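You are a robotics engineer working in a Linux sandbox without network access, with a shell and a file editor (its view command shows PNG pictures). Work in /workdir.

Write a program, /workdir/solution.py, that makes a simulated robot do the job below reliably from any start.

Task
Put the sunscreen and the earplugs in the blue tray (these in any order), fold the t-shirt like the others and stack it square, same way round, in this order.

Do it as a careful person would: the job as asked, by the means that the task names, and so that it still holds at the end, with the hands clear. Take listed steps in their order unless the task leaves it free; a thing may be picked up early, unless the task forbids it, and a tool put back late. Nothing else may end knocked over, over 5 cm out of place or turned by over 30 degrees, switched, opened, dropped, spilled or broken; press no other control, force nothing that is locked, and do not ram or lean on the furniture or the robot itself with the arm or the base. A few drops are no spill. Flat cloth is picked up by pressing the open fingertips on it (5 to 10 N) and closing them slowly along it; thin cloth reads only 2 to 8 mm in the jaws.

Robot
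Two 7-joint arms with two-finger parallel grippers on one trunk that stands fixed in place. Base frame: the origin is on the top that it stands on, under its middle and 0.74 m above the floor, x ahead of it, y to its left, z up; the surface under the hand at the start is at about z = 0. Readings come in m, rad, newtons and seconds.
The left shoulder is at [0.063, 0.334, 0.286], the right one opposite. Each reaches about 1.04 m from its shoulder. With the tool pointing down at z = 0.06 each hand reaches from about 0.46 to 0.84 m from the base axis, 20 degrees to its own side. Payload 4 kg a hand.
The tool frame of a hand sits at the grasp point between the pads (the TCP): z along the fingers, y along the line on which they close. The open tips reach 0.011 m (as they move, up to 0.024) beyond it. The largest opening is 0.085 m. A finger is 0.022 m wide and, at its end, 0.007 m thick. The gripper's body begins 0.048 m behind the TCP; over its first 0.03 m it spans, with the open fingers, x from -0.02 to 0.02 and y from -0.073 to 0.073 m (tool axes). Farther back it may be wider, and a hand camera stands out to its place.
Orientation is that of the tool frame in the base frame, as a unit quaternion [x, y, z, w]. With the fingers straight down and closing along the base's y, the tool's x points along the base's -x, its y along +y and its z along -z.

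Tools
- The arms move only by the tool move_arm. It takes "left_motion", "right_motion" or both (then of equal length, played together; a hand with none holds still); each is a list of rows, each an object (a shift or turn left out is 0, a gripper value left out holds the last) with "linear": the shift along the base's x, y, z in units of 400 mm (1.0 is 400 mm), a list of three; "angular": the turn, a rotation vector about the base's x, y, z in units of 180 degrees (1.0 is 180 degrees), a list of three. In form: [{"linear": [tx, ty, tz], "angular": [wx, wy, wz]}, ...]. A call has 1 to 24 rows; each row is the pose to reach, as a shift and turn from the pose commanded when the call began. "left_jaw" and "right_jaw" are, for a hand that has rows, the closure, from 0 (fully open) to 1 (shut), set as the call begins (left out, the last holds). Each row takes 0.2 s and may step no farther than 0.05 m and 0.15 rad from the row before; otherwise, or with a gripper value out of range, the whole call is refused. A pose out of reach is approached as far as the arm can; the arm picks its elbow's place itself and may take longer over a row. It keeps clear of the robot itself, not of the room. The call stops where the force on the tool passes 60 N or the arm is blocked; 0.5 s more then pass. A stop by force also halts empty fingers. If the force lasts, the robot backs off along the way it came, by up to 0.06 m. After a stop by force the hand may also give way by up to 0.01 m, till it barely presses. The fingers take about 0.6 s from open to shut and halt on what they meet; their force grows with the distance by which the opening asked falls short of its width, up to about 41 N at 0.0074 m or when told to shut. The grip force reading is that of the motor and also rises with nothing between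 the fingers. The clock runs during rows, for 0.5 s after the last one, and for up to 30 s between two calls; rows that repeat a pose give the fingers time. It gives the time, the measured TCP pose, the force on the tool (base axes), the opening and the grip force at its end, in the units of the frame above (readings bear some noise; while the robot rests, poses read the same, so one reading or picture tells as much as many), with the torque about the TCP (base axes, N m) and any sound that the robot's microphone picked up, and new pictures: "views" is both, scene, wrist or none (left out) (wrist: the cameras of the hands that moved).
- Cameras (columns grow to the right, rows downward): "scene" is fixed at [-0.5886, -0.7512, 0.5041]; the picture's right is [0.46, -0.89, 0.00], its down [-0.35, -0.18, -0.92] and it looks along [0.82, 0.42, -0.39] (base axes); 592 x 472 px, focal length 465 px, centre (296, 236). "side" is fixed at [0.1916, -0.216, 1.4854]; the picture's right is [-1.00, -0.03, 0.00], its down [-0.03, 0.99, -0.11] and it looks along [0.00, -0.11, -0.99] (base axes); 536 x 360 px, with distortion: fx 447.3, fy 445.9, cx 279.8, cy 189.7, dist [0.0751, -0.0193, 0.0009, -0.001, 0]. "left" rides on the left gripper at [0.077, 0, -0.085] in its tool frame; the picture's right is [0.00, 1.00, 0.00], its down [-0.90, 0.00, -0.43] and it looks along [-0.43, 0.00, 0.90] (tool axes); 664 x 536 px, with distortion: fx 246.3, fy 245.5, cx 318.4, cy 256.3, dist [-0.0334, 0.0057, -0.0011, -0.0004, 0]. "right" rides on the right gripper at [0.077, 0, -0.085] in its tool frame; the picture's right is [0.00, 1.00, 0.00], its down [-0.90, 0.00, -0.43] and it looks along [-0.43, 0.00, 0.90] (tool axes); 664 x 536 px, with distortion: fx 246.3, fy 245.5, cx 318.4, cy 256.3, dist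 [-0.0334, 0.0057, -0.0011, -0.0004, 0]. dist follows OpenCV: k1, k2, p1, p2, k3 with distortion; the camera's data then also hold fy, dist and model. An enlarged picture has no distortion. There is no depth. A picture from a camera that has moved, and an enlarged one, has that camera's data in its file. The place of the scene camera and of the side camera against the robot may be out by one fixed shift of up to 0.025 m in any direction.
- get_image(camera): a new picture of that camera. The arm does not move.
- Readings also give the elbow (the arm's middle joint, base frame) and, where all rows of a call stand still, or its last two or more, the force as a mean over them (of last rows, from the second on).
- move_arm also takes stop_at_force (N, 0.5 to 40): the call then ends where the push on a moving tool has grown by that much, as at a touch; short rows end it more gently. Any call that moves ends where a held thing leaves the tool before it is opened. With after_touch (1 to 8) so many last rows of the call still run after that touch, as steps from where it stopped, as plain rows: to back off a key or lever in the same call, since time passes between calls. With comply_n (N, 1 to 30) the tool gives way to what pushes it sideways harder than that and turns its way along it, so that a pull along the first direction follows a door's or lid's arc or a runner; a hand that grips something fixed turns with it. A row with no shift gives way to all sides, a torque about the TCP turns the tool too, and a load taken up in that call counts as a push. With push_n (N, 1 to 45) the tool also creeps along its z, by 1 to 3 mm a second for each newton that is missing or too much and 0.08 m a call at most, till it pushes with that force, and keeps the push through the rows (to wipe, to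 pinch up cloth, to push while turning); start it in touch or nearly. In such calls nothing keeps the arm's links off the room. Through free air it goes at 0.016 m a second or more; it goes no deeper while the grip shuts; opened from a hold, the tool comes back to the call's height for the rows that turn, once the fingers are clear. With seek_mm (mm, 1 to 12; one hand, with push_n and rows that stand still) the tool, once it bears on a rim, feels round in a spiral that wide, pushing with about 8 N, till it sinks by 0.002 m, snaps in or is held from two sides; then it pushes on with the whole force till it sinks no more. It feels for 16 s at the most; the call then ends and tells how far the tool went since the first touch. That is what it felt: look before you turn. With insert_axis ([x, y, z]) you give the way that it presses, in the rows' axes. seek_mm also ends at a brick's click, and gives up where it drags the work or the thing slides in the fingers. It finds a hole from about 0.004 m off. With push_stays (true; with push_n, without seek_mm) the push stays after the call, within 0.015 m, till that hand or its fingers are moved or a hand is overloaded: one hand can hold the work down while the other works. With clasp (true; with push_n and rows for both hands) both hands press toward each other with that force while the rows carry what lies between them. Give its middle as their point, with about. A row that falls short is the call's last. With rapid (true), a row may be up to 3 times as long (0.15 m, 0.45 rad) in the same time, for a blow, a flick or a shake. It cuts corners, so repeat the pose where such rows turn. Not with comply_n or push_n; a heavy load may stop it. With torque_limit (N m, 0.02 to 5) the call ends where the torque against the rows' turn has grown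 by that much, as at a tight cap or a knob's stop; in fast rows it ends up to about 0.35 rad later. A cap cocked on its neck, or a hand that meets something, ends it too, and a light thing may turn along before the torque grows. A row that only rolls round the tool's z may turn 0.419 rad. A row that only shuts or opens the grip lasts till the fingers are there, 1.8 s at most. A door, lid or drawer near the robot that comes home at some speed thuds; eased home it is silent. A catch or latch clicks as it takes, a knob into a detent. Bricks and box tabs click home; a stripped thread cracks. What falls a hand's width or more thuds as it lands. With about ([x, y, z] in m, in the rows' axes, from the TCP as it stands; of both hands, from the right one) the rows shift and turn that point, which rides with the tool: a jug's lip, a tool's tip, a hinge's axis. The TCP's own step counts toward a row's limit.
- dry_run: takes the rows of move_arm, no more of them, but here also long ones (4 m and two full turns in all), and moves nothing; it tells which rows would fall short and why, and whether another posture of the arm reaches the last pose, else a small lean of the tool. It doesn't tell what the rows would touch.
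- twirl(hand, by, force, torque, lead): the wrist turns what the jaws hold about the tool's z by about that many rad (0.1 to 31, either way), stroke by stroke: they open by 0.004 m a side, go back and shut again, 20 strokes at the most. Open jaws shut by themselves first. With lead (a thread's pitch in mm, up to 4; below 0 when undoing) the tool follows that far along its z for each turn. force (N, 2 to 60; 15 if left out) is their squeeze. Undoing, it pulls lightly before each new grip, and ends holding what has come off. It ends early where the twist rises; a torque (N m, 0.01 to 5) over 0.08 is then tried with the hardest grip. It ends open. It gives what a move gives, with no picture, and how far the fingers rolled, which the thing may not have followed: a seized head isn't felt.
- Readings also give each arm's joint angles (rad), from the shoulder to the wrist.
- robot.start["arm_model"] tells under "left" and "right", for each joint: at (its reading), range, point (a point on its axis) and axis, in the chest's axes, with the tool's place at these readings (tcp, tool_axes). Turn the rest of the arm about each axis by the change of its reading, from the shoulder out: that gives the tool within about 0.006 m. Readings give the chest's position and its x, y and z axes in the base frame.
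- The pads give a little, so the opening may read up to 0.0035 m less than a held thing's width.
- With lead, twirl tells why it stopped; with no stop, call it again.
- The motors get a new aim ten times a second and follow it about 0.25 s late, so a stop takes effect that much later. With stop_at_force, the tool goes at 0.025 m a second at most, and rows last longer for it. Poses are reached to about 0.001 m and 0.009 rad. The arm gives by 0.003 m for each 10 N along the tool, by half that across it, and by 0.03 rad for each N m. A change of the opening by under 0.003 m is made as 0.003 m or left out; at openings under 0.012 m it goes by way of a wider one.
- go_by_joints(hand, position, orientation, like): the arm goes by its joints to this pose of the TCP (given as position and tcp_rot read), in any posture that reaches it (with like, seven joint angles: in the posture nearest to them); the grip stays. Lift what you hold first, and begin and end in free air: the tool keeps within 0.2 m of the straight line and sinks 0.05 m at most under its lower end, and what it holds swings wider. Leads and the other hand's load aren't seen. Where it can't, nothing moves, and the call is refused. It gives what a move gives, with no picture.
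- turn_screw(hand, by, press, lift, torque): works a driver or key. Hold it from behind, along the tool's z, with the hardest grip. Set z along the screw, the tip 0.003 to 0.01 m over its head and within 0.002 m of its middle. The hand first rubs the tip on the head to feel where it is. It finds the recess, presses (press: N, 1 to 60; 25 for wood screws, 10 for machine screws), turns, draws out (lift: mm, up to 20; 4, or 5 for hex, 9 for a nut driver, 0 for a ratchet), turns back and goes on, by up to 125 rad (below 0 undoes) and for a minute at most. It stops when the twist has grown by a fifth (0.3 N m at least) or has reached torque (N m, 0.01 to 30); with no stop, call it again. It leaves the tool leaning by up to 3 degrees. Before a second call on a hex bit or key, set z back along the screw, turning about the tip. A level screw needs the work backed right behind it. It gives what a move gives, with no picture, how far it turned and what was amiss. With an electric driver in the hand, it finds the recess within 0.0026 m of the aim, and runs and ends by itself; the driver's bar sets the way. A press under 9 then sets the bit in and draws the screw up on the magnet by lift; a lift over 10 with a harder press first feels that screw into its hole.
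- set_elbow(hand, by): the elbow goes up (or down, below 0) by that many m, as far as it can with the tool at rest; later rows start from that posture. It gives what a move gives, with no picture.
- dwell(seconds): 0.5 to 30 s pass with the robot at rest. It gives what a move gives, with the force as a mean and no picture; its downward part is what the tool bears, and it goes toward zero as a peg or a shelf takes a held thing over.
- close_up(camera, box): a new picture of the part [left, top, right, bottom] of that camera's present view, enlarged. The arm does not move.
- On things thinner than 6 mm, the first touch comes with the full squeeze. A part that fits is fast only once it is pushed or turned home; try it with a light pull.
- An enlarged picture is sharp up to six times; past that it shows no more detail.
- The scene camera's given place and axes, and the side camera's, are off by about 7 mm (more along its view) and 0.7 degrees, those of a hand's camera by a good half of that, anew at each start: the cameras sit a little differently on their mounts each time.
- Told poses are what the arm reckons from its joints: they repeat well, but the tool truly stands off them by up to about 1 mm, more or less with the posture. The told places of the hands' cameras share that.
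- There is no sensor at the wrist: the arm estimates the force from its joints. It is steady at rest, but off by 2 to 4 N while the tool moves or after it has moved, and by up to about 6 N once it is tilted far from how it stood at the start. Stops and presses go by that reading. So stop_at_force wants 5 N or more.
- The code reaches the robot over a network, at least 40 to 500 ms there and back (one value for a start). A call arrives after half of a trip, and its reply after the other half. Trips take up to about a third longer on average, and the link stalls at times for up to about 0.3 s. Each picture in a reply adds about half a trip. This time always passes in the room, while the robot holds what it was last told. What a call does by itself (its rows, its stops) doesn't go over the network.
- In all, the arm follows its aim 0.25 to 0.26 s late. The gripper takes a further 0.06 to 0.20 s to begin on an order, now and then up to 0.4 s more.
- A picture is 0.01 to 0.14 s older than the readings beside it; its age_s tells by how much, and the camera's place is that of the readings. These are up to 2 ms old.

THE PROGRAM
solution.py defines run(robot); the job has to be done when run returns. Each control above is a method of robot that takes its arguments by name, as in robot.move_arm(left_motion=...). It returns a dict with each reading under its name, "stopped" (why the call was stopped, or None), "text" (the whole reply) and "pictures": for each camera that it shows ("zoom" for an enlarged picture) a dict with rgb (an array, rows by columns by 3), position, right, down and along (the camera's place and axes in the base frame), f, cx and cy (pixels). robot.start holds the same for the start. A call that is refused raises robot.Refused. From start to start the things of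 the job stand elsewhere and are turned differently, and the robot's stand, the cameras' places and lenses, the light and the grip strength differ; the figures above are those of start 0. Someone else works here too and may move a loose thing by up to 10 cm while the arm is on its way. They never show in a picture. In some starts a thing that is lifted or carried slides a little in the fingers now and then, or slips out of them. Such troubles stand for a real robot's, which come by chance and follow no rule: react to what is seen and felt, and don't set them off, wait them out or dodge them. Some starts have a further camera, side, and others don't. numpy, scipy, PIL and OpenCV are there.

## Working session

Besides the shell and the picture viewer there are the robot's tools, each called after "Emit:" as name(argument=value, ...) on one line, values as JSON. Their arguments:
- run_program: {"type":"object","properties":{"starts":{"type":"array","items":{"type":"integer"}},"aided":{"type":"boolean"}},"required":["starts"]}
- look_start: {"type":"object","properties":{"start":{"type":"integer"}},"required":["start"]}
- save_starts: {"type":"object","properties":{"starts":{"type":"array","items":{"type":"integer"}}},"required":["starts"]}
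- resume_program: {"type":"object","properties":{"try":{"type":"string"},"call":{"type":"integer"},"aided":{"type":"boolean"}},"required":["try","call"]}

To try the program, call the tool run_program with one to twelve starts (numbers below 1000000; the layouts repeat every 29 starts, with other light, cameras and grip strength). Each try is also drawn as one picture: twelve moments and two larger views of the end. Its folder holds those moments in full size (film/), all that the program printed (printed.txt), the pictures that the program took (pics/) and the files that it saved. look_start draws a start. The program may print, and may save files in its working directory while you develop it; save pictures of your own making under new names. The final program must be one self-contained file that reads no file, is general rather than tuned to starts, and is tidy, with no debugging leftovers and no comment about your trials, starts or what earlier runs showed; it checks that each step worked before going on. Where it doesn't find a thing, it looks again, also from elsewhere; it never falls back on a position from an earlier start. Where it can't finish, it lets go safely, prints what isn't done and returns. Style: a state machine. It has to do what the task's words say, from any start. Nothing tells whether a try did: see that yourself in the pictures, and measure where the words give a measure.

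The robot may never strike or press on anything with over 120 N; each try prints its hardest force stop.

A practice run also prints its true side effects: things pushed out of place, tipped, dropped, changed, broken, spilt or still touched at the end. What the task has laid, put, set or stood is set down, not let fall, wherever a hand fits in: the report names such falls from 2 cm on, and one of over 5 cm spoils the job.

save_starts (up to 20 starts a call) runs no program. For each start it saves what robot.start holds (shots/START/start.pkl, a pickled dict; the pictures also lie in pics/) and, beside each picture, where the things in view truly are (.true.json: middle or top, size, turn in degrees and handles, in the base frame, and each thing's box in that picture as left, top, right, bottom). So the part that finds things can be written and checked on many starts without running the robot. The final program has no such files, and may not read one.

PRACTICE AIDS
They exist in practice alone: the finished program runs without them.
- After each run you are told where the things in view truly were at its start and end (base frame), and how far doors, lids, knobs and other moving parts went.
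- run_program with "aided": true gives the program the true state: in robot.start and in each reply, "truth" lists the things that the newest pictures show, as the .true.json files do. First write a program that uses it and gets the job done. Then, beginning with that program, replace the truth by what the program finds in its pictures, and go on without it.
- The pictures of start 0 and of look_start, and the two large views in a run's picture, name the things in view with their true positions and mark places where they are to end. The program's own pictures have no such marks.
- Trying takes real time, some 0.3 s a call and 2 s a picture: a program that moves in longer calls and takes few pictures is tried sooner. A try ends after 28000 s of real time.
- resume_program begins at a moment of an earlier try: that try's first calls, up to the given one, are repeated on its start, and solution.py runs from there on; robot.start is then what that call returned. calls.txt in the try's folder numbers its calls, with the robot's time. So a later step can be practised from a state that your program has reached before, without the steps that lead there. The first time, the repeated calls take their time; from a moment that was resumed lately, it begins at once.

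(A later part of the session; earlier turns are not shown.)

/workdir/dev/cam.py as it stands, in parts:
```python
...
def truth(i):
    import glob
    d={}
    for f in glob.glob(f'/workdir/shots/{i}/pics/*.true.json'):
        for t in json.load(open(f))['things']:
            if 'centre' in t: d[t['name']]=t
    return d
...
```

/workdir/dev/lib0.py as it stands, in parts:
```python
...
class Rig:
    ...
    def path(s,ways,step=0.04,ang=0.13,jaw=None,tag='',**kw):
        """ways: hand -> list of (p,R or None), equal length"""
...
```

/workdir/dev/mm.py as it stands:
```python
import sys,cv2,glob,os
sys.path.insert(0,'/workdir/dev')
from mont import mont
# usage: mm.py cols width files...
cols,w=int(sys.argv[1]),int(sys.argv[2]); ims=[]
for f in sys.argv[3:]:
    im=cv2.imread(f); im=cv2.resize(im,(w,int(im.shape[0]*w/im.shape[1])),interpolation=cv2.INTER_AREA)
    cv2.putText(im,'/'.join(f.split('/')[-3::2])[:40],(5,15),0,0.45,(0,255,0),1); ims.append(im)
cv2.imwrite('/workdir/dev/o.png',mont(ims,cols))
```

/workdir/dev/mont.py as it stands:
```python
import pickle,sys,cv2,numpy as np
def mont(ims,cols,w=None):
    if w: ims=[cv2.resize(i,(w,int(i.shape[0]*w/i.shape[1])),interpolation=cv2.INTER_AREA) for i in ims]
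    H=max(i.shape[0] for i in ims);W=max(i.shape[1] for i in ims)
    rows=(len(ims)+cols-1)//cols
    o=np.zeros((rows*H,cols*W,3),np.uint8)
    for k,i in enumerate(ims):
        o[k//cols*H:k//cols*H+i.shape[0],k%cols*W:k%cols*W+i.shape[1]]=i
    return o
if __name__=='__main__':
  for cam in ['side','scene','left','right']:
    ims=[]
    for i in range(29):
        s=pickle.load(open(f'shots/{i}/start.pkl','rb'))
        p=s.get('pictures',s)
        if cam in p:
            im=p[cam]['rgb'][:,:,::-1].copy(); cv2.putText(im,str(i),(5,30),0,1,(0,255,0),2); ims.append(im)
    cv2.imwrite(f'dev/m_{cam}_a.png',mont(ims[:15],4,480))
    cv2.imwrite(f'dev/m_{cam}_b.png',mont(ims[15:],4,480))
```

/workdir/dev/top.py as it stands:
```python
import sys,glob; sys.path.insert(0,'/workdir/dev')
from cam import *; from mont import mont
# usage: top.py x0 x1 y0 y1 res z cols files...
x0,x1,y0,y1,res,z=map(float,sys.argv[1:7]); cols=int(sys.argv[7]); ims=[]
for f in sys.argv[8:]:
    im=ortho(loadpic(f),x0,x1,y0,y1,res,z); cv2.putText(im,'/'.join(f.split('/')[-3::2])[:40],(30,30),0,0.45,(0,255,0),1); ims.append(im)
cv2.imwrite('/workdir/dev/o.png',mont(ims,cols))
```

View /workdir/dev/o.png

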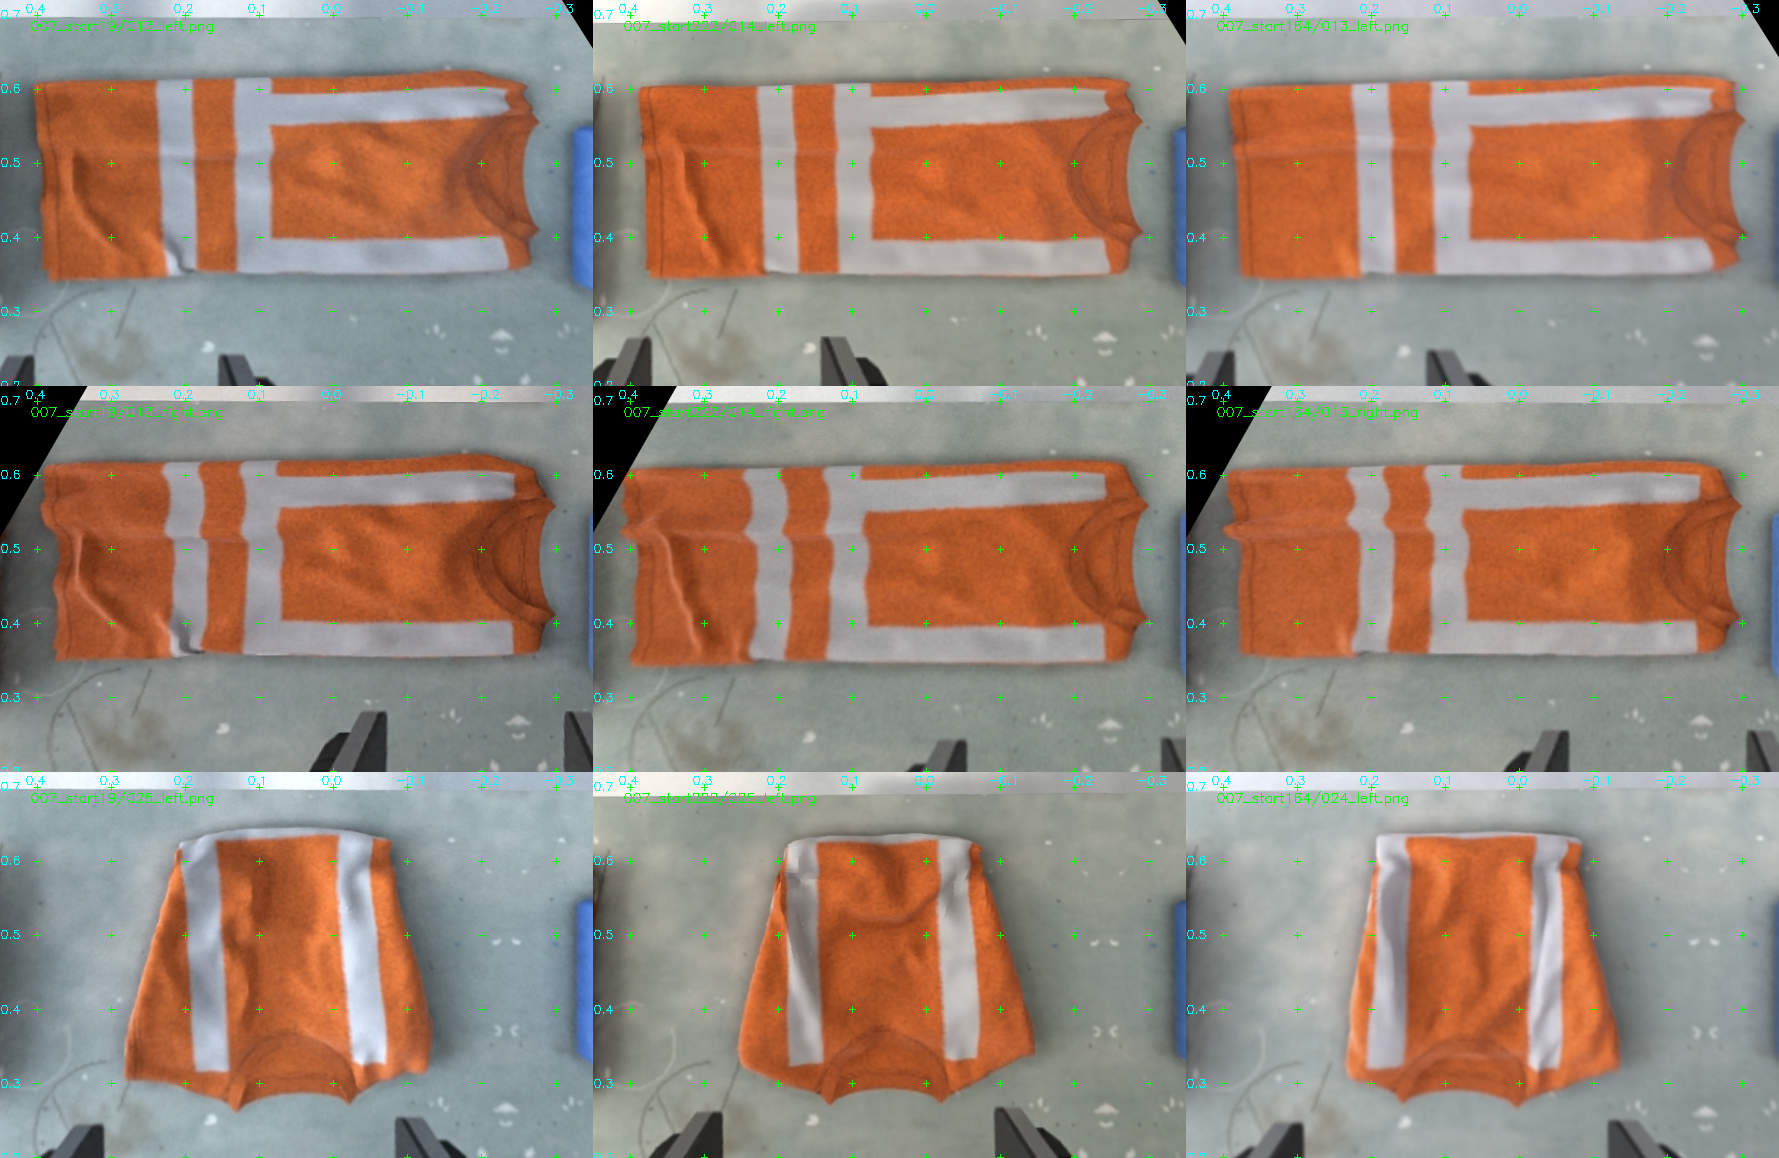

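```bash
cd /workdir; for d in runs/007_*; do v=$(grep -o 'variant [0-9]*' $d/printed.txt); n=${v#variant }; if [ $((n%2)) = 1 ]; then echo "== $d $v"; grep -v '^ own' $d/log.txt | sed -n '3,6p;11,18p' | cut -c1-330; fi; done; cat shots/0/pics/000_side.true.json | head -c 3000
```

```text
== runs/007_start106 variant 9
[3 t=7.0 w=47] press | l [0.628, -0.148, 0.026] F[-1.6, 1.2, 5.2] o52.7 g1 | r [0.25, -0.079, 0.024] F[-2.6, 0.6, 5.7] o40.5 g0 
[4 t=12.7 w=176] close | l [0.63, -0.148, 0.027] F[-0.5, 2.0, 4.8] o2.5 g37 | r [0.251, -0.079, 0.026] F[-2.3, 1.7, 4.6] o4.0 g10 
[5 t=18.3 w=297] lift | l [0.548, 0.37, 0.532] F[0.6, -0.7, -0.1] o2.0 g36 | r [0.55, -0.251, 0.537] F[-1.8, 2.2, -3.2] o4.0 g9 
[6 t=19.6 w=316] stretch | l [0.55, 0.378, 0.53] F[0.4, -3.1, -0.1] o2.0 g36 | r [0.549, -0.257, 0.527] F[-0.9, 3.8, -3.1] o4.0 g9 
strip own [[0.526, 0.385, 0.002], [0.441, 0.366, 0.002], [0.544, -0.137, 0.001], [0.435, -0.157, 0.012]] neck [0.482, -0.283, 0.002] top 0.023 open 0.52 corners [[0.346, 0.371, 0.004], [0.351, -0.271, 0.002], [0.607, -0.274, 0.017], [0.606, 0.386, 0.016]] {}
50 8 5 90
[11 t=35.6 w=557] above | l [0.394, -0.098, 0.195] F[0.3, 0.7, -0.7] o48.8 g0 | r [0.587, -0.235, 0.17] F[-1.1, 0.7, 1.4] o49.5 g0  left hand out of reach, approached as far as the arm can: row 10 (row 10: the arm would meet the other arm; short by 0.042 m and 0.105 rad)
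[12 t=37.5 w=561] press | l [0.395, -0.097, 0.185] F[-0.6, 0.9, -0.3] o48.8 g0 | r [0.587, -0.235, 0.164] F[-0.3, 1.6, 0.8] o49.5 g0 
[13 t=38.9 w=563] close | l [0.394, -0.097, 0.185] F[-0.4, 0.7, 0.2] o0.0 g28 | r [0.587, -0.235, 0.163] F[-0.4, 2.0, 0.7] o0.0 g28 
[14 t=40.9 w=568] lift | l [0.392, -0.106, 0.181] F[1.2, 0.2, 0.7] o0.0 g28 | r [0.59, -0.226, 0.16] F[-1.8, 0.9, -0.6] o0.0 g29  left hand out of reach, approached as far as the arm can: row 1 (row 1: the arm would meet the other arm; short by 0.017 m and 0.07 rad)
== runs/007_start135 variant 11
[3 t=8.1 w=48] press | l [0.627, -0.148, 0.026] F[0.0, 0.7, 3.2] o52.4 g1 | r [0.25, -0.079, 0.025] F[-0.4, -0.4, 4.2] o39.6 g0 
[4 t=13.6 w=171] close | l [0.627, -0.148, 0.028] F[1.6, 1.1, 4.9] o2.0 g32 | r [0.25, -0.079, 0.026] F[0.0, 1.2, 5.1] o4.0 g10 
[5 t=18.7 w=280] lift | l [0.55, 0.37, 0.539] F[1.0, -1.2, -0.7] o2.0 g32 | r [0.549, -0.25, 0.539] F[-1.7, 1.1, -0.2] o4.0 g9 
[6 t=19.9 w=298] stretch | l [0.55, 0.377, 0.529] F[-1.5, -2.4, 1.6] o2.0 g32 | r [0.549, -0.258, 0.528] F[0.3, 3.0, 0.8] o4.0 g9 
strip own [[0.518, 0.381, 0.005], [0.428, 0.371, 0.002], [0.55, -0.139, 0.001], [0.441, -0.151, 0.009]] neck [0.482, -0.285, 0.002] top 0.026 open 0.52 corners [[0.337, 0.371, 0.011], [0.357, -0.271, 0.012], [0.614, -0.275, 0.014], [0.607, 0.385, 0.012]] {}
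40 12 5 180
[11 t=38.3 w=576] above | l [0.354, -0.25, 0.039] F[2.1, -0.3, 2.1] o40.0 g0 | r [0.61, -0.251, 0.038] F[-0.2, -0.4, 0.8] o39.6 g0 
[12 t=40.1 w=601] press | l [0.354, -0.249, 0.033] F[0.5, 1.9, 3.1] o40.0 g0 | r [0.61, -0.25, 0.032] F[0.1, -1.3, 0.7] o39.6 g0 
[13 t=45.9 w=668] close | l [0.354, -0.249, 0.031] F[1.2, 3.1, 5.1] o4.4 g32 | r [0.61, -0.25, 0.029] F[-0.4, -0.9, 5.1] o3.2 g5 
[14 t=49.2 w=704] lift | l [0.352, -0.186, 0.163] F[1.7, 0.6, 0.2] o4.4 g32 | r [0.607, -0.181, 0.176] F[0.7, -0.4, -0.5] o2.0 g32  left hand out of reach, approached as far as the arm can: row 5 (row 5: the arm would meet the other arm; short by 0.02 m and 0.017 rad)
== runs/007_start164 variant 5
[3 t=9.4 w=68] press | l [0.627, -0.148, 0.026] F[-1.8, -0.2, 4.9] o52.4 g1 | r [0.25, -0.079, 0.025] F[0.2, -0.6, 2.5] o39.7 g0 
[4 t=14.9 w=225] close | l [0.629, -0.148, 0.027] F[0.9, 0.4, 5.0] o1.9 g43 | r [0.251, -0.078, 0.027] F[-0.7, -0.6, 4.5] o3.5 g18 
[5 t=19.7 w=333] lift | l [0.548, 0.37, 0.536] F[0.1, -1.6, -2.9] o1.9 g42 | r [0.549, -0.25, 0.538] F[-0.4, 1.7, -0.2] o3.5 g17 
[6 t=20.9 w=351] stretch | l [0.548, 0.378, 0.525] F[0.9, -1.9, -2.3] o1.9 g43 | r [0.549, -0.257, 0.528] F[-0.1, 3.4, -0.1] o3.5 g17 
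strip own [[0.515, 0.384, 0.005], [0.455, 0.372, 0.001], [0.559, -0.139, 0.001], [0.445, -0.155, 0.013]] neck [0.483, -0.282, 0.002] top 0.027 open 0.5 corners [[0.348, 0.376, 0.002], [0.359, -0.271, 0.001], [0.602, -0.274, 0.013], [0.603, 0.388, 0.009]] {}
50 14 5 180
[11 t=38.2 w=578] above | l [0.354, 0.07, 0.035] F[-0.8, 1.3, -0.7] o49.7 g0 | r [0.607, 0.07, 0.038] F[-0.1, 0.1, 0.5] o49.1 g0 
[12 t=40.0 w=621] press | l [0.354, 0.07, 0.026] F[0.0, 0.9, 0.8] o49.7 g0 | r [0.608, 0.07, 0.029] F[-0.8, -1.1, 0.3] o49.1 g0 
[13 t=45.5 w=743] close | l [0.355, 0.069, 0.027] F[-0.7, -0.2, 4.8] o4.9 g43 | r [0.608, 0.071, 0.029] F[0.9, -0.4, 5.0] o6.5 g24 
[14 t=49.8 w=807] lift | l [0.355, 0.071, 0.418] F[0.3, -0.1, -3.6] o4.9 g42 | r [0.608, 0.068, 0.416] F[-0.6, -0.7, -1.2] o5.9 g22 
[15 t=54.1 w=870] turn | l [0.238, 0.187, 0.418] F[0.4, 0.0, -2.7] o4.9 g42 | r [0.239, -0.067, 0.416] F[1.0, 0.3, 0.3] o4.9 g44 
[16 t=59.6 w=959] lay | l [0.619, 0.186, 0.038] F[-1.1, 1.9, -0.4] o4.9 g43 | r [0.619, -0.067, 0.038] F[-1.2, 0.4, 3.5] o4.9 g42 
== runs/007_start19 variant 1
[3 t=7.9 w=61] press | l [0.627, -0.148, 0.026] F[1.2, 1.5, 5.6] o52.8 g0 | r [0.25, -0.078, 0.025] F[-1.0, -0.1, 6.0] o40.3 g0 
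[4 t=10.4 w=118] close | l [0.628, -0.147, 0.027] F[0.7, 0.6, 5.2] o2.3 g21 | r [0.25, -0.078, 0.027] F[-0.4, 3.2, 5.2] o4.6 g21 
[5 t=15.8 w=335] lift | l [0.549, 0.37, 0.537] F[-0.4, -0.6, 1.7] o1.9 g21 | r [0.55, -0.251, 0.538] F[-2.1, 3.7, -1.5] o3.4 g21 
[6 t=17.3 w=370] stretch | l [0.549, 0.378, 0.526] F[-0.2, -2.7, -0.8] o1.9 g21 | r [0.55, -0.259, 0.528] F[0.1, 4.1, -2.1] o3.4 g20 
strip own [[0.533, 0.385, 0.002], [0.442, 0.37, 0.002], [0.553, -0.131, 0.001], [0.451, -0.15, 0.018]] neck [0.483, -0.277, 0.002] top 0.027 open 0.51 corners [[0.345, 0.373, 0.015], [0.361, -0.275, 0.012], [0.605, -0.269, 0.015], [0.609, 0.389, 0.006]] {}
50 8 8 180
[11 t=34.4 w=698] above | l [0.349, 0.075, 0.036] F[-1.0, 0.4, 2.7] o48.6 g0 | r [0.614, 0.074, 0.037] F[-1.0, 0.1, 0.8] o49.0 g0 
[12 t=36.5 w=721] press | l [0.349, 0.075, 0.026] F[0.8, -0.5, 0.5] o49.0 g0 | r [0.614, 0.074, 0.024] F[-3.3, -0.5, 8.3] o50.2 g1 
[13 t=42.4 w=784] close | l [0.35, 0.074, 0.027] F[-0.3, 1.8, 8.9] o2.7 g20 | r [0.616, 0.075, 0.027] F[0.0, 2.1, 7.9] o7.6 g7 
[14 t=45.6 w=819] lift | l [0.349, 0.076, 0.417] F[0.2, -0.5, -0.9] o2.3 g21 | r [0.611, 0.074, 0.413] F[-2.7, 0.3, -1.9] o6.8 g5 
[15 t=50.2 w=863] turn | l [0.239, 0.193, 0.417] F[-0.8, -0.5, 0.8] o2.3 g21 | r [0.24, -0.072, 0.42] F[0.7, -0.3, -1.9] o6.1 g3 
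[16 t=56.4 w=947] lay | l [0.619, 0.193, 0.036] F[-0.8, 1.6, 1.7] o2.3 g21 | r [0.62, -0.072, 0.04] F[-0.5, -1.4, 0.0] o6.5 g4 
== runs/007_start222 variant 3
[3 t=6.2 w=59] press | l [0.627, -0.148, 0.026] F[-0.9, 0.6, 4.6] o52.5 g1 | r [0.251, -0.079, 0.025] F[-0.3, -0.1, 5.6] o40.5 g1 
[4 t=11.7 w=220] close | l [0.628, -0.147, 0.028] F[0.5, -0.2, 5.1] o3.6 g11 | r [0.251, -0.079, 0.026] F[-0.4, 0.9, 6.5] o4.5 g5 
[5 t=16.8 w=334] lift | l [0.549, 0.37, 0.535] F[1.5, -2.7, -0.1] o3.3 g10 | r [0.55, -0.25, 0.539] F[-0.6, 2.1, -1.7] o3.9 g4 
[6 t=17.9 w=352] stretch | l [0.55, 0.378, 0.526] F[-0.3, -2.9, 0.0] o3.3 g10 | r [0.549, -0.257, 0.528] F[-1.5, 3.5, -1.2] o3.9 g4 
strip own [[0.521, 0.386, 0.004], [0.446, 0.375, 0.002], [0.56, -0.144, 0.001], [0.421, -0.153, 0.007]] neck [0.483, -0.281, 0.002] top 0.024 open 0.51 corners [[0.351, 0.374, 0.015], [0.35, -0.271, 0.004], [0.613, -0.265, 0.01], [0.609, 0.387, 0.007]] {}
62 12 8 180
[11 t=34.4 w=592] above | l [0.353, 0.071, 0.035] F[0.5, -0.8, 0.4] o61.5 g0 | r [0.609, 0.071, 0.038] F[0.5, 0.3, -0.8] o62.4 g0 
[12 t=36.2 w=635] press | l [0.354, 0.071, 0.024] F[0.2, -0.5, 0.7] o61.5 g0 | r [0.61, 0.072, 0.022] F[0.6, -1.4, 2.2] o62.7 g0 
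[13 t=41.7 w=720] close | l [0.354, 0.07, 0.027] F[1.0, -0.2, 8.2] o6.9 g3 | r [0.611, 0.073, 0.028] F[0.4, -0.2, 7.9] o4.5 g26 
[14 t=45.4 w=774] lift | l [0.352, 0.073, 0.417] F[0.4, -0.1, -0.3] o4.5 g26 | r [0.608, 0.069, 0.414] F[-1.5, 0.2, -1.3] o3.6 g27 
[15 t=49.8 w=820] turn | l [0.239, 0.189, 0.417] F[1.1, -0.7, 0.4] o3.3 g26 | r [0.24, -0.068, 0.42] F[-1.1, -0.6, -0.7] o3.3 g27 
[16 t=55.2 w=883] lay | l [0.619, 0.189, 0.036] F[0.0, 0.3, 1.4] o3.3 g27 | r [0.62, -0.068, 0.039] F[-2.7, 0.5, 0.0] o3.3 g27 
== runs/007_start251 variant 7
[3 t=6.5 w=47] press | l [0.628, -0.148, 0.026] F[-2.3, 0.1, 5.0] o52.9 g1 | r [0.25, -0.079, 0.025] F[2.6, 1.6, 5.0] o39.6 g0 
[4 t=7.7 w=80] close | l [0.629, -0.148, 0.027] F[-0.1, 0.1, 5.8] o2.5 g33 | r [0.25, -0.079, 0.027] F[3.5, 1.2, 3.4] o3.2 g33 
[5 t=12.7 w=189] lift | l [0.548, 0.37, 0.534] F[0.7, -3.1, -0.7] o2.2 g33 | r [0.55, -0.25, 0.538] F[2.9, 1.7, -4.0] o3.2 g33 
[6 t=13.9 w=213] stretch | l [0.548, 0.378, 0.524] F[-0.8, -3.9, 0.3] o2.2 g33 | r [0.55, -0.258, 0.529] F[1.7, 2.2, -1.2] o3.2 g32 
strip own [[0.532, 0.386, 0.002], [0.447, 0.371, 0.002], [0.549, -0.138, 0.001], [0.43, -0.153, 0.005]] neck [0.483, -0.282, 0.002] top 0.025 open 0.51 corners [[0.351, 0.371, 0.002], [0.349, -0.27, 0.005], [0.607, -0.273, 0.018], [0.612, 0.385, 0.004]] {}
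62 8 5 90
[11 t=32.4 w=405] above | l [0.356, 0.077, 0.111] F[-0.3, 0.3, -0.5] o61.9 g0 | r [0.614, 0.07, 0.099] F[3.1, 0.2, -1.8] o61.9 g0  left hand out of reach, approached as far as the arm can: row 11 (row 11: the arm would meet the other arm; short by 0.014 m and 0.052 rad)
[12 t=34.2 w=407] press | l [0.356, 0.078, 0.101] F[0.4, -2.3, 0.8] o61.9 g0 | r [0.613, 0.07, 0.084] F[2.9, 0.0, -0.1] o61.9 g0 
[13 t=35.6 w=410] close | l [0.356, 0.077, 0.099] F[-1.6, -2.2, 1.5] o0.0 g27 | r [0.613, 0.07, 0.083] F[1.0, 0.9, 0.4] o0.0 g27 
[14 t=38.4 w=415] lift | l [0.365, 0.07, 0.42] F[-0.5, -0.6, 0.4] o0.0 g27 | r [0.599, 0.07, 0.421] F[3.4, -1.1, -1.7] o0.0 g27 
[15 t=43.2 w=427] turn | l [0.24, 0.177, 0.42] F[-0.7, -2.9, -0.2] o0.0 g27 | r [0.24, -0.058, 0.42] F[2.7, -0.2, 0.6] o0.0 g26 
[16 t=48.8 w=450] lay | l [0.62, 0.176, 0.04] F[-0.8, 0.5, 0.5] o0.0 g27 | r [0.621, -0.057, 0.04] F[1.8, 0.3, 0.4] o0.0 g27 
{"time_s": 0.0, "things": [{"name": "sunscreen", "centre": [0.085, -0.174, 0.056], "size": [0.042, 0.042, 0.112], "yaw": 50.0, "tilt": 0, "foot_top_z": [0.0, 0.112], "box": [306, 240, 321, 254]}, {"name": "blue tray", "top": [0.44, -0.73, 0.004], "size": [0.16, 0.21], "yaw": 90.0}, {"name": "earplugs", "centre": [0.081, -0.612, 0.023], "size": [0.051, 0.051, 0.046], "yaw": 139.0, "tilt": 0, "foot_top_z": [0.0, 0.046], "box": [309, 105, 325, 123]}, {"name": "orange t-shirt", "centre": [0.414, -0.278, 0.011], "corners": [[0.301, 0.089, 0.009], [0.337, -0.611, 0.002], [0.64, -0.563, 0.002], [0.625, -0.079, 0.026]], "top_z": 0.04, "own_corners": [[0.64, -0.563, 0.002], [0.62, -0.086, 0.001], [0.301, 0.089, 0.009], [0.329, -0.6, 0.001]], "lies_open": 0.65, "neck": [0.217, -0.243, 0.002], "box": [138, 110, 278, 333]}, {"name": "blue tray", "centre": [0.44, -0.73, 0.02],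 "size": [0.17, 0.22, 0.04], "yaw": 90.0, "tilt": 0, "foot_top_z": [0.0, 0.04], "box": [174, 48, 244, 104]}, {"name": "folded orange t-shirt", "centre": [0.365, 0.308, 0.029], "size": [0.286, 0.372, 0.02], "yaw": 92.0, "tilt": 0, "foot_top_z": [0.02, 0.039], "box": [160, 356, 277, 381]}]}
```

```bash
cd /workdir; f(){ ls runs/007_start$1/pics/*_$2.png | sed -n "$3p"; }; python3 dev/mm.py 3 640 $(f 19 scene 2) $(f 19 scene 3) $(f 19 scene 4) $(f 222 scene 3) $(f 222 scene 4) $(f 222 scene 6) $(f 164 scene 3) $(f 164 scene 4) $(f 164 scene 6)
```

```text
(no output)
```

View /workdir/dev/o.png

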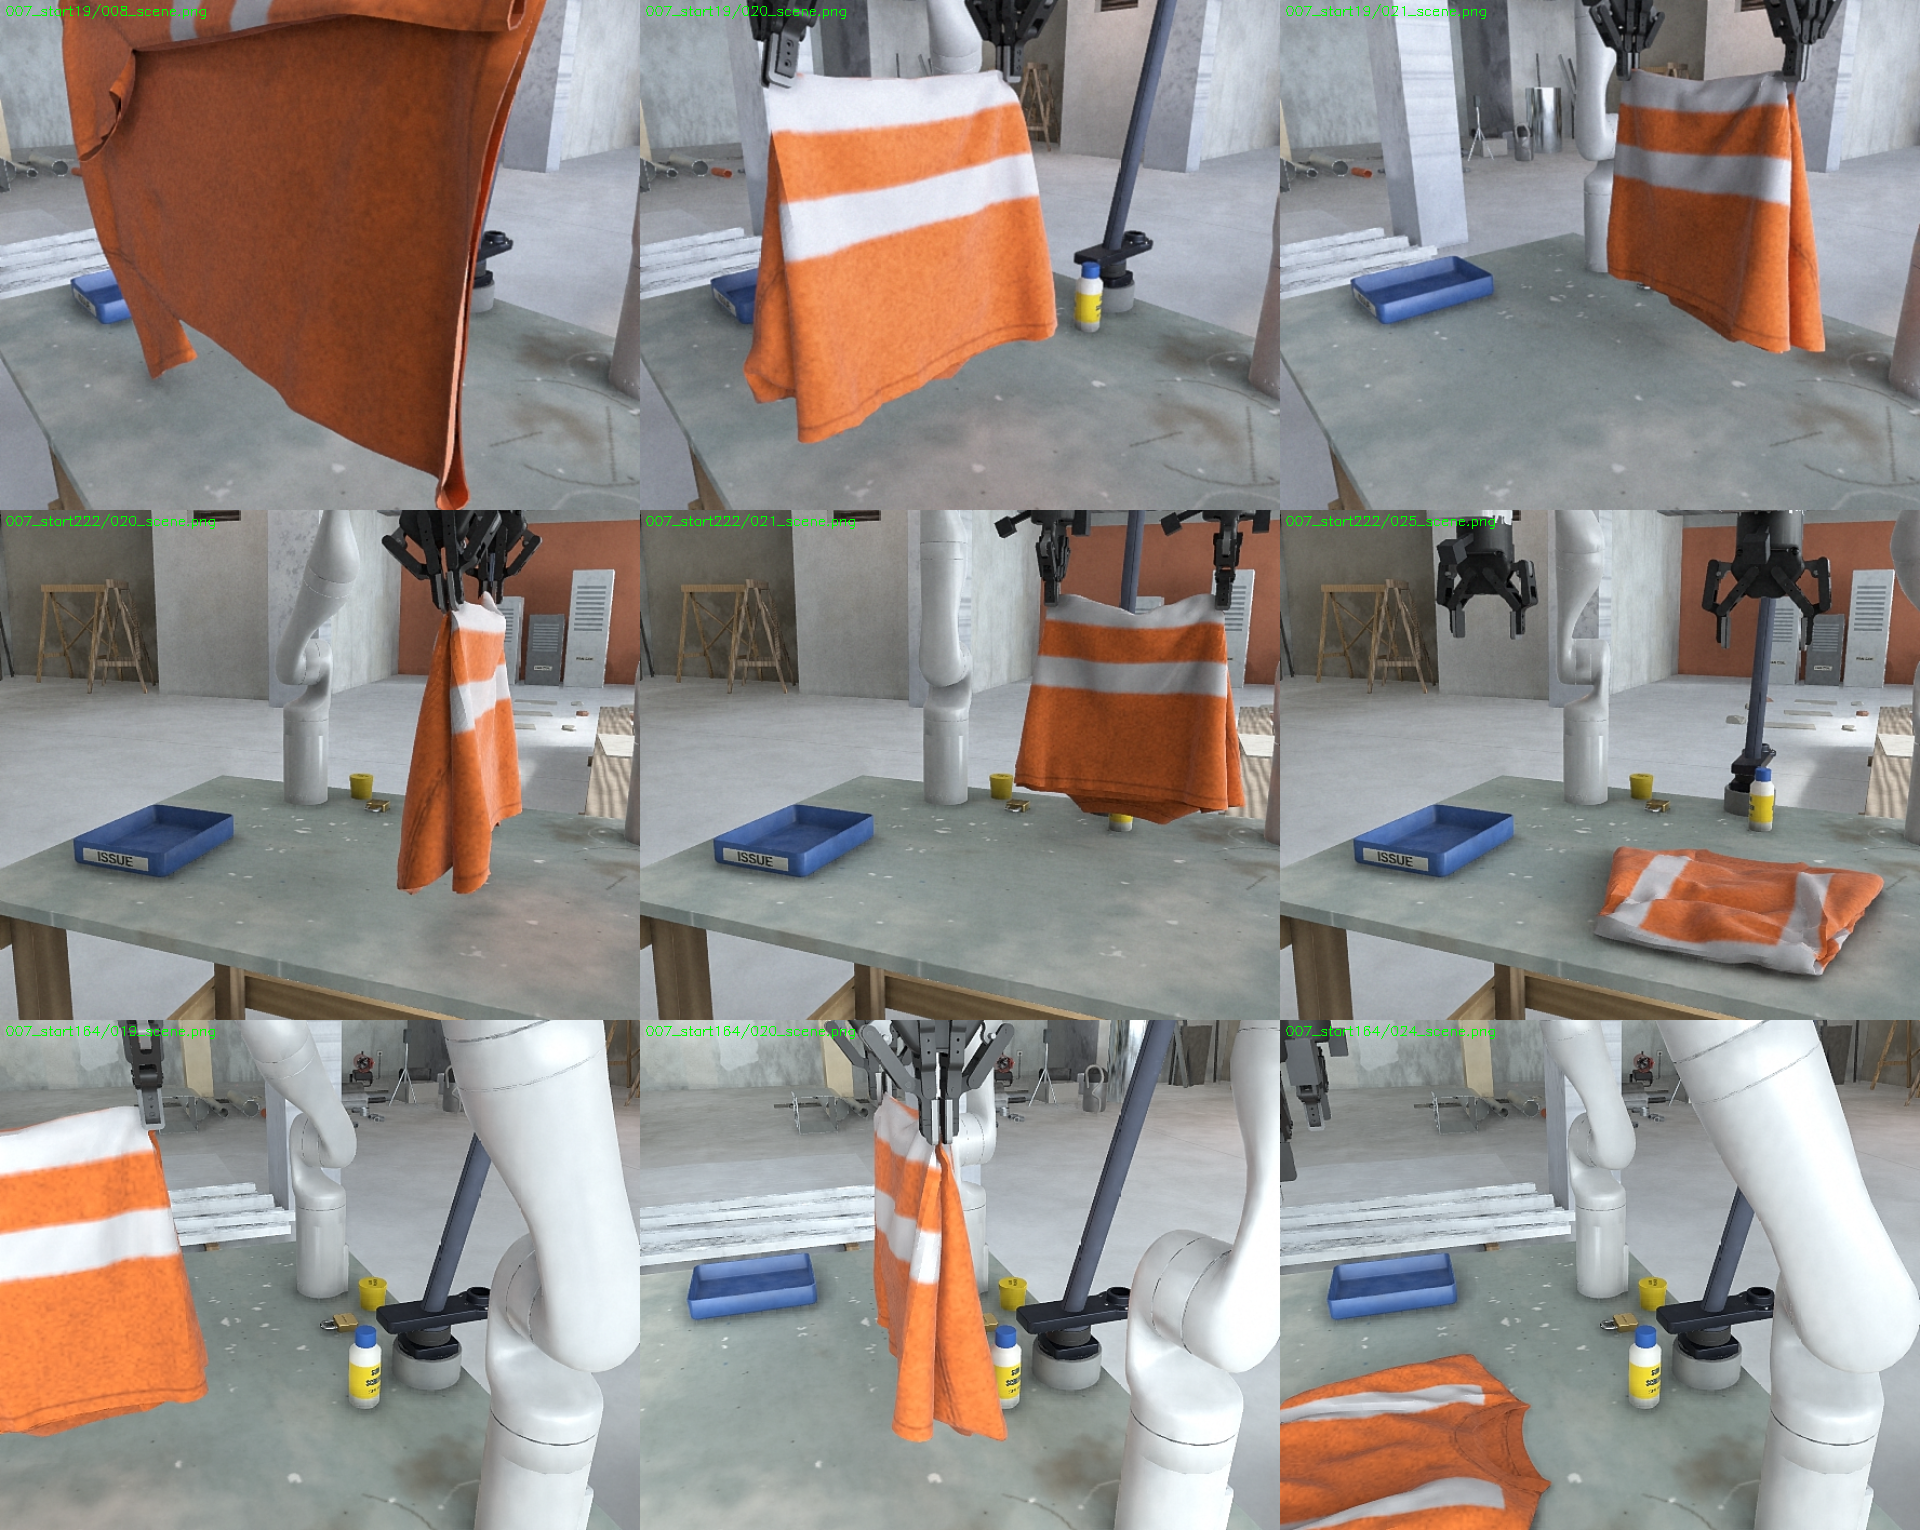

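```bash
cd /workdir; ls runs/004_start19/pics runs/003_start9/pics | head -60; python3 - <<'E'
import sys; sys.path.insert(0,'dev')
from cam import *
for i in range(29):
    T=truth(i); s=T.get('orange t-shirt'); p=T.get('folded orange t-shirt'); t=T.get('blue tray')
    print(i, 'tray',t and t['centre'][:2],'neck',s and s['neck'][:2],'hem',s and [c[:2] for c in s['own_corners'][:2]],'pile',p and (p['centre'],p['yaw']),'sun',T.get('sunscreen',{}).get('centre',[0,0])[:2],'ear',T.get('earplugs',{}).get('centre',[0,0])[:2])
E
```

```text
runs/003_start9/pics:
000_left.json
000_left.png
000_right.json
000_right.png
000_scene.json
000_scene.png
000_side.json
000_side.png

runs/004_start19/pics:
000_left.json
000_left.png
000_right.json
000_right.png
000_scene.json
000_scene.png
000_side.json
000_side.png
001_left.json
001_left.png
001_right.json
001_right.png
004_left.json
004_left.png
004_right.json
004_right.png
010_left.json
010_left.png
011_right.json
011_right.png
012_left.json
012_left.png
012_right.json
012_right.png
012_scene.json
012_scene.png
013_left.json
013_left.png
013_right.json
013_right.png
013_scene.json
013_scene.png
014_left.json
014_left.png
014_right.json
014_right.png
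014_scene.json
014_scene.png
015_side.json
015_side.png
0 tray [0.44, -0.73] neck [0.217, -0.243] hem [[0.64, -0.563], [0.62, -0.086]] pile ([0.365, 0.308, 0.029], 92.0) sun [0.085, -0.174] ear [0.081, -0.612]
1 tray [0.44, -0.33] neck [0.218, 0.174] hem [[0.656, -0.126], [0.614, 0.35]] pile None sun [0.103, 0.07] ear [0.172, -0.163]
2 tray [0.44, -0.43] neck [0.236, 0.067] hem [[0.665, -0.246], [0.637, 0.231]] pile None sun [0.059, -0.099] ear [0.181, -0.278]
3 tray [0.44, -0.33] neck [0.218, 0.174] hem [[0.656, -0.126], [0.614, 0.35]] pile None sun [0.163, 0.118] ear [0.014, 0.165]
4 tray [0.44, -0.33] neck [0.237, 0.169] hem [[0.658, -0.153], [0.641, 0.324]] pile None sun [0.103, 0.094] ear [0.151, -0.189]
5 tray [0.44, -0.33] neck [0.221, 0.147] hem [[0.667, -0.14], [0.611, 0.334]] pile None sun [0.047, 0.128] ear [0.224, -0.259]
6 tray [0.44, -0.43] neck [0.243, 0.06] hem [[0.672, -0.252], [0.643, 0.225]] pile None sun [0.088, 0.222] ear [0.112, -0.066]
7 tray None neck [0.218, -0.176] hem [[0.656, -0.477], [0.614, -0.001]] pile ([0.377, 0.365, 0.029], 100.0) sun [0.125, -0.085] ear [0.07, -0.534]
8 tray [0.39, -0.68] neck [0.168, -0.176] hem [[0.606, -0.476], [0.564, 0.0]] pile None sun [0.04, -0.235] ear [0.057, -0.75]
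9 tray [0.44, -0.73] neck [0.214, -0.257] hem [[0.652, -0.558], [0.61, -0.082]] pile ([0.371, 0.324, 0.029], 94.0) sun [0.12, -0.036] ear [0.13, -0.666]
10 tray [0.44, -0.33] neck [0.199, 0.171] hem [[0.625, -0.146], [0.601, 0.331]] pile None sun [0.027, 0.188] ear [0.173, -0.218]
11 tray None neck [0.218, -0.226] hem [[0.656, -0.526], [0.614, -0.05]] pile ([0.442, 0.334, 0.01], 93.0) sun [0.17, -0.387] ear [0.107, -0.592]
12 tray [0.44, -0.33] neck [0.209, 0.162] hem [[0.639, -0.15], [0.609, 0.327]] pile None sun [0.144, 0.023] ear [0.044, -0.189]
13 tray [0.44, -0.33] neck [0.235, 0.175] hem [[0.667, -0.133], [0.634, 0.343]] pile None sun [0.097, 0.027] ear [0.071, -0.159]
14 tray [0.44, -0.33] neck [0.23, 0.159] hem [[0.651, -0.163], [0.634, 0.314]] pile None sun [0.022, 0.198] ear [0.014, -0.175]
15 tray [0.44, -0.33] neck [0.203, 0.154] hem [[0.631, -0.159], [0.604, 0.318]] pile None sun [0.043, 0.127] ear [0.048, -0.188]
16 tray None neck [0.214, -0.242] hem [[0.642, -0.556], [0.615, -0.079]] pile ([0.357, 0.296, 0.029], 93.0) sun [0.126, -0.22] ear [0.128, -0.658]
17 tray None neck [0.211, -0.226] hem [[0.634, -0.545], [0.614, -0.068]] pile ([0.449, 0.322, 0.029], 87.0) sun [0.064, -0.125] ear [0.107, -0.612]
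18 tray [0.44, -0.33] neck [0.207, 0.16] hem [[0.638, -0.149], [0.606, 0.328]] pile None sun [0.153, 0.155] ear [0.081, 0.061]
19 tray [0.44, -0.43] neck [0.215, 0.062] hem [[0.65, -0.242], [0.612, 0.234]] pile None sun [0.114, 0.041] ear [-0.006, -0.23]
20 tray [0.44, -0.33] neck [0.216, 0.139] hem [[0.664, -0.144], [0.604, 0.329]] pile None sun [0.04, 0.106] ear [0.01, -0.218]
21 tray [0.44, -0.33] neck [0.233, 0.171] hem [[0.659, -0.146], [0.635, 0.331]] pile None sun [0.046, 0.141] ear [0.191, -0.084]
22 tray [0.44, -0.33] neck [0.185, 0.157] hem [[0.628, -0.135], [0.577, 0.34]] pile None sun [0.168, 0.048] ear [0.092, -0.216]
23 tray [0.44, -0.33] neck [0.238, 0.174] hem [[0.662, -0.144], [0.64, 0.333]] pile None sun [0.008, 0.213] ear [0.233, -0.234]
24 tray [0.44, -0.33] neck [0.192, 0.158] hem [[0.626, -0.146], [0.589, 0.33]] pile None sun [0.132, 0.031] ear [0.065, -0.187]
25 tray [0.39, -0.78] neck [0.177, -0.292] hem [[0.613, -0.593], [0.573, -0.117]] pile ([0.343, 0.242, 0.01], 92.0) sun [0.072, -0.633] ear [0.072, -0.723]
26 tray [0.44, -0.68] neck [0.219, -0.201] hem [[0.654, -0.505], [0.616, -0.029]] pile None sun [0.118, -0.224] ear [0.074, -0.638]
27 tray [0.44, -0.33] neck [0.207, 0.144] hem [[0.65, -0.147], [0.599, 0.327]] pile None sun [0.138, 0.008] ear [0.127, -0.202]
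28 tray [0.44, -0.33] neck [0.199, 0.169] hem [[0.619, -0.155], [0.604, 0.322]] pile None sun [0.161, 0.175] ear [0.108, -0.205]
```

```bash
cd /workdir; python3 dev/top.py 0.1 0.75 -0.4 0.45 0.0009 0.005 2 runs/004_start19/pics/001_left.png runs/004_start19/pics/001_right.png runs/004_start19/pics/004_left.png runs/004_start19/pics/004_right.png
```

```text
(no output)
```

View /workdir/dev/o.png

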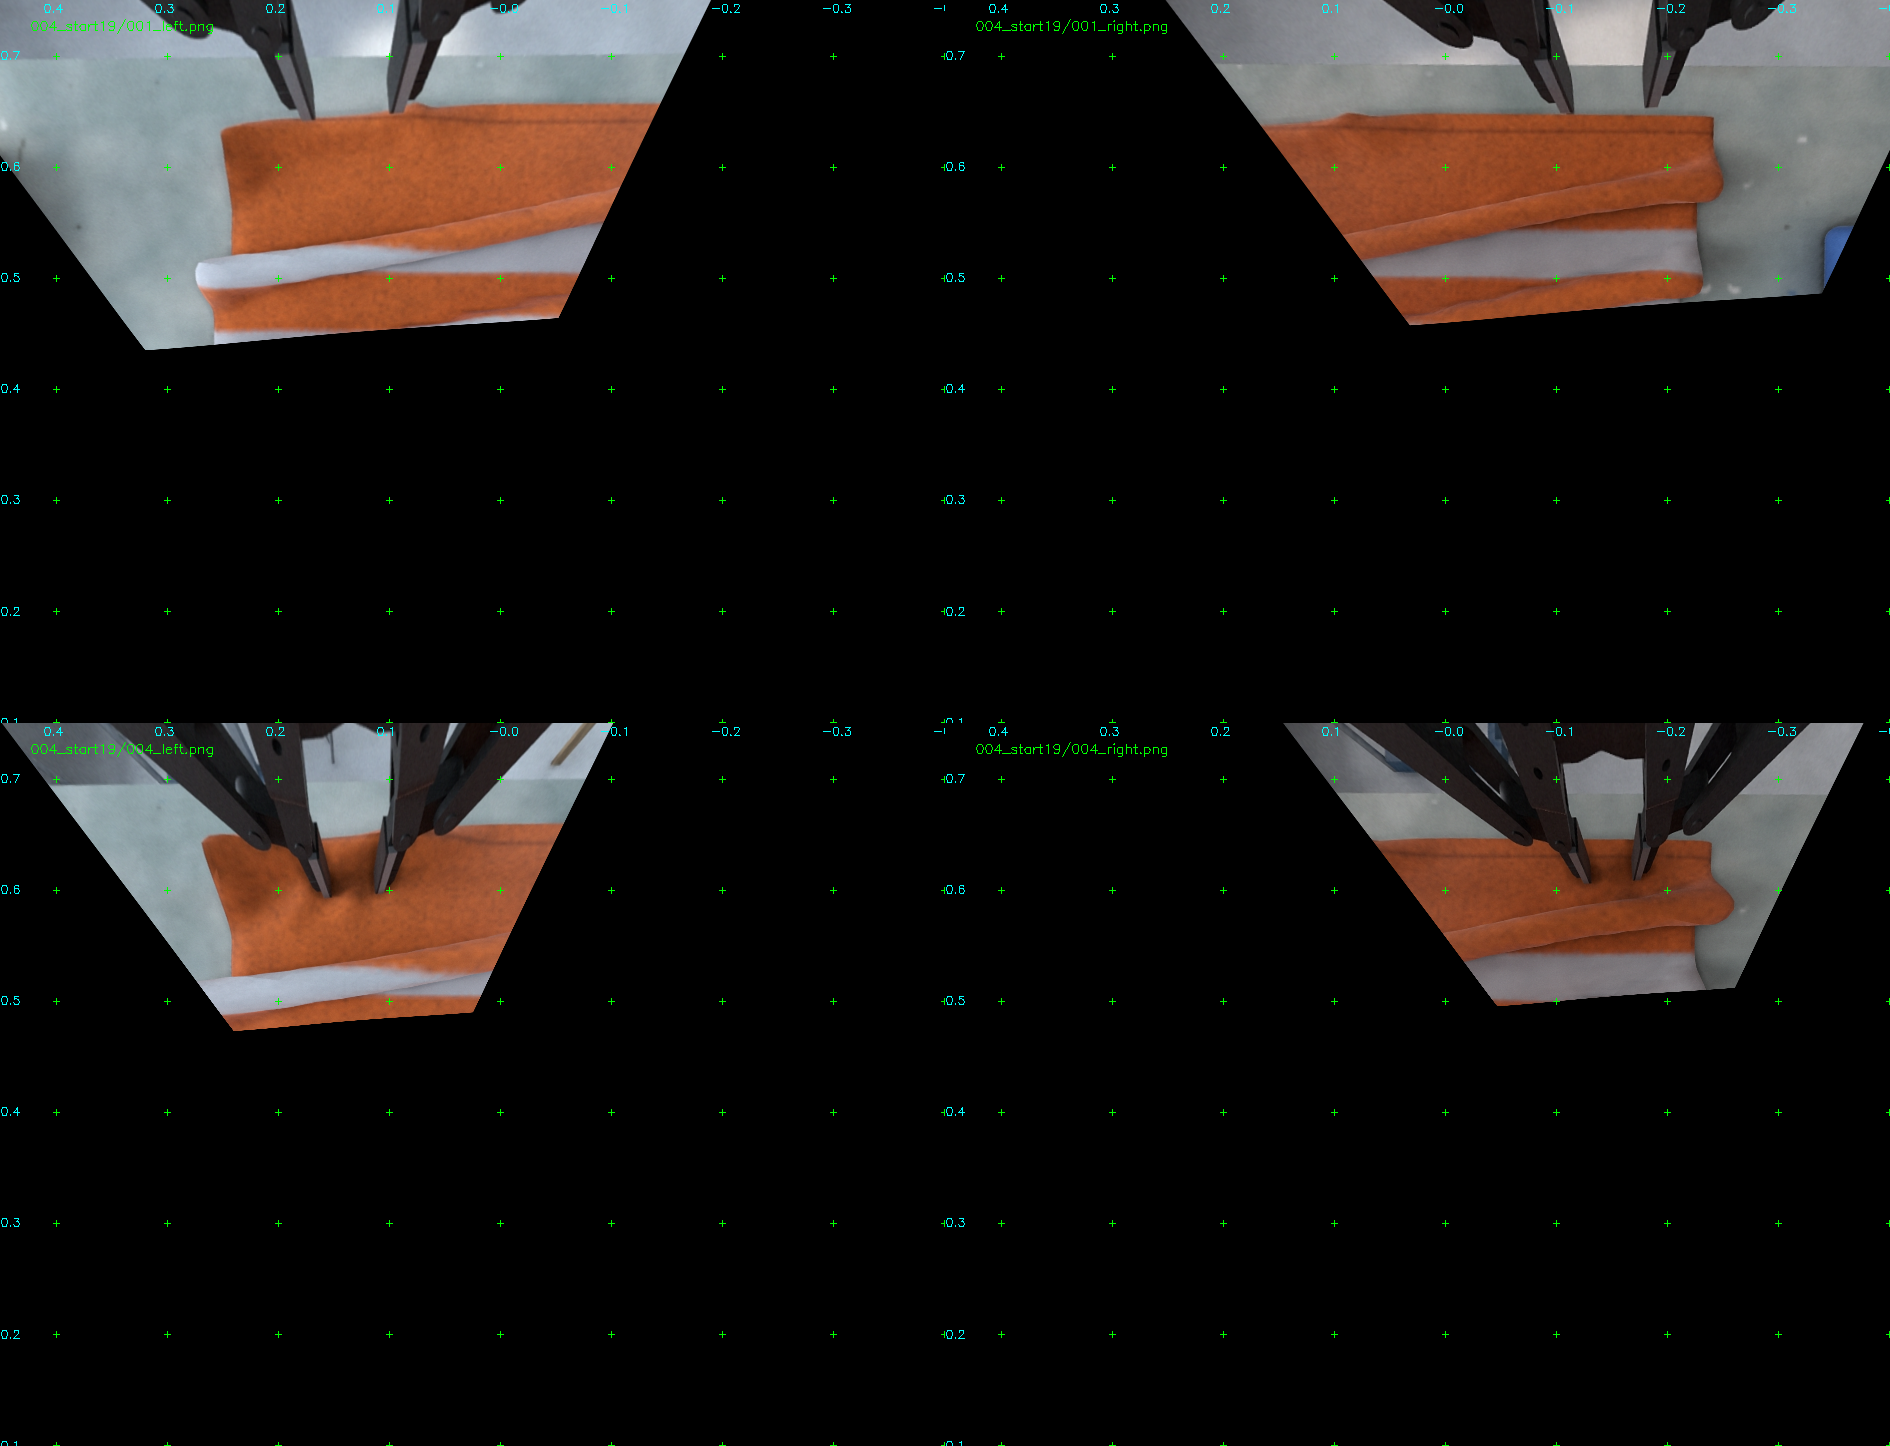

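```bash
cd /workdir; ls runs/003_start9/ runs/002* runs/001* 2>/dev/null | head -40; python3 dev/top.py 0.1 0.75 -0.4 0.5 0.001 0.005 2 runs/004_start19/pics/000_left.png runs/004_start19/pics/000_right.png runs/004_start19/pics/000_side.png shots/2/pics/000_left.png
```

```text
runs/003_start9/:
pics
```

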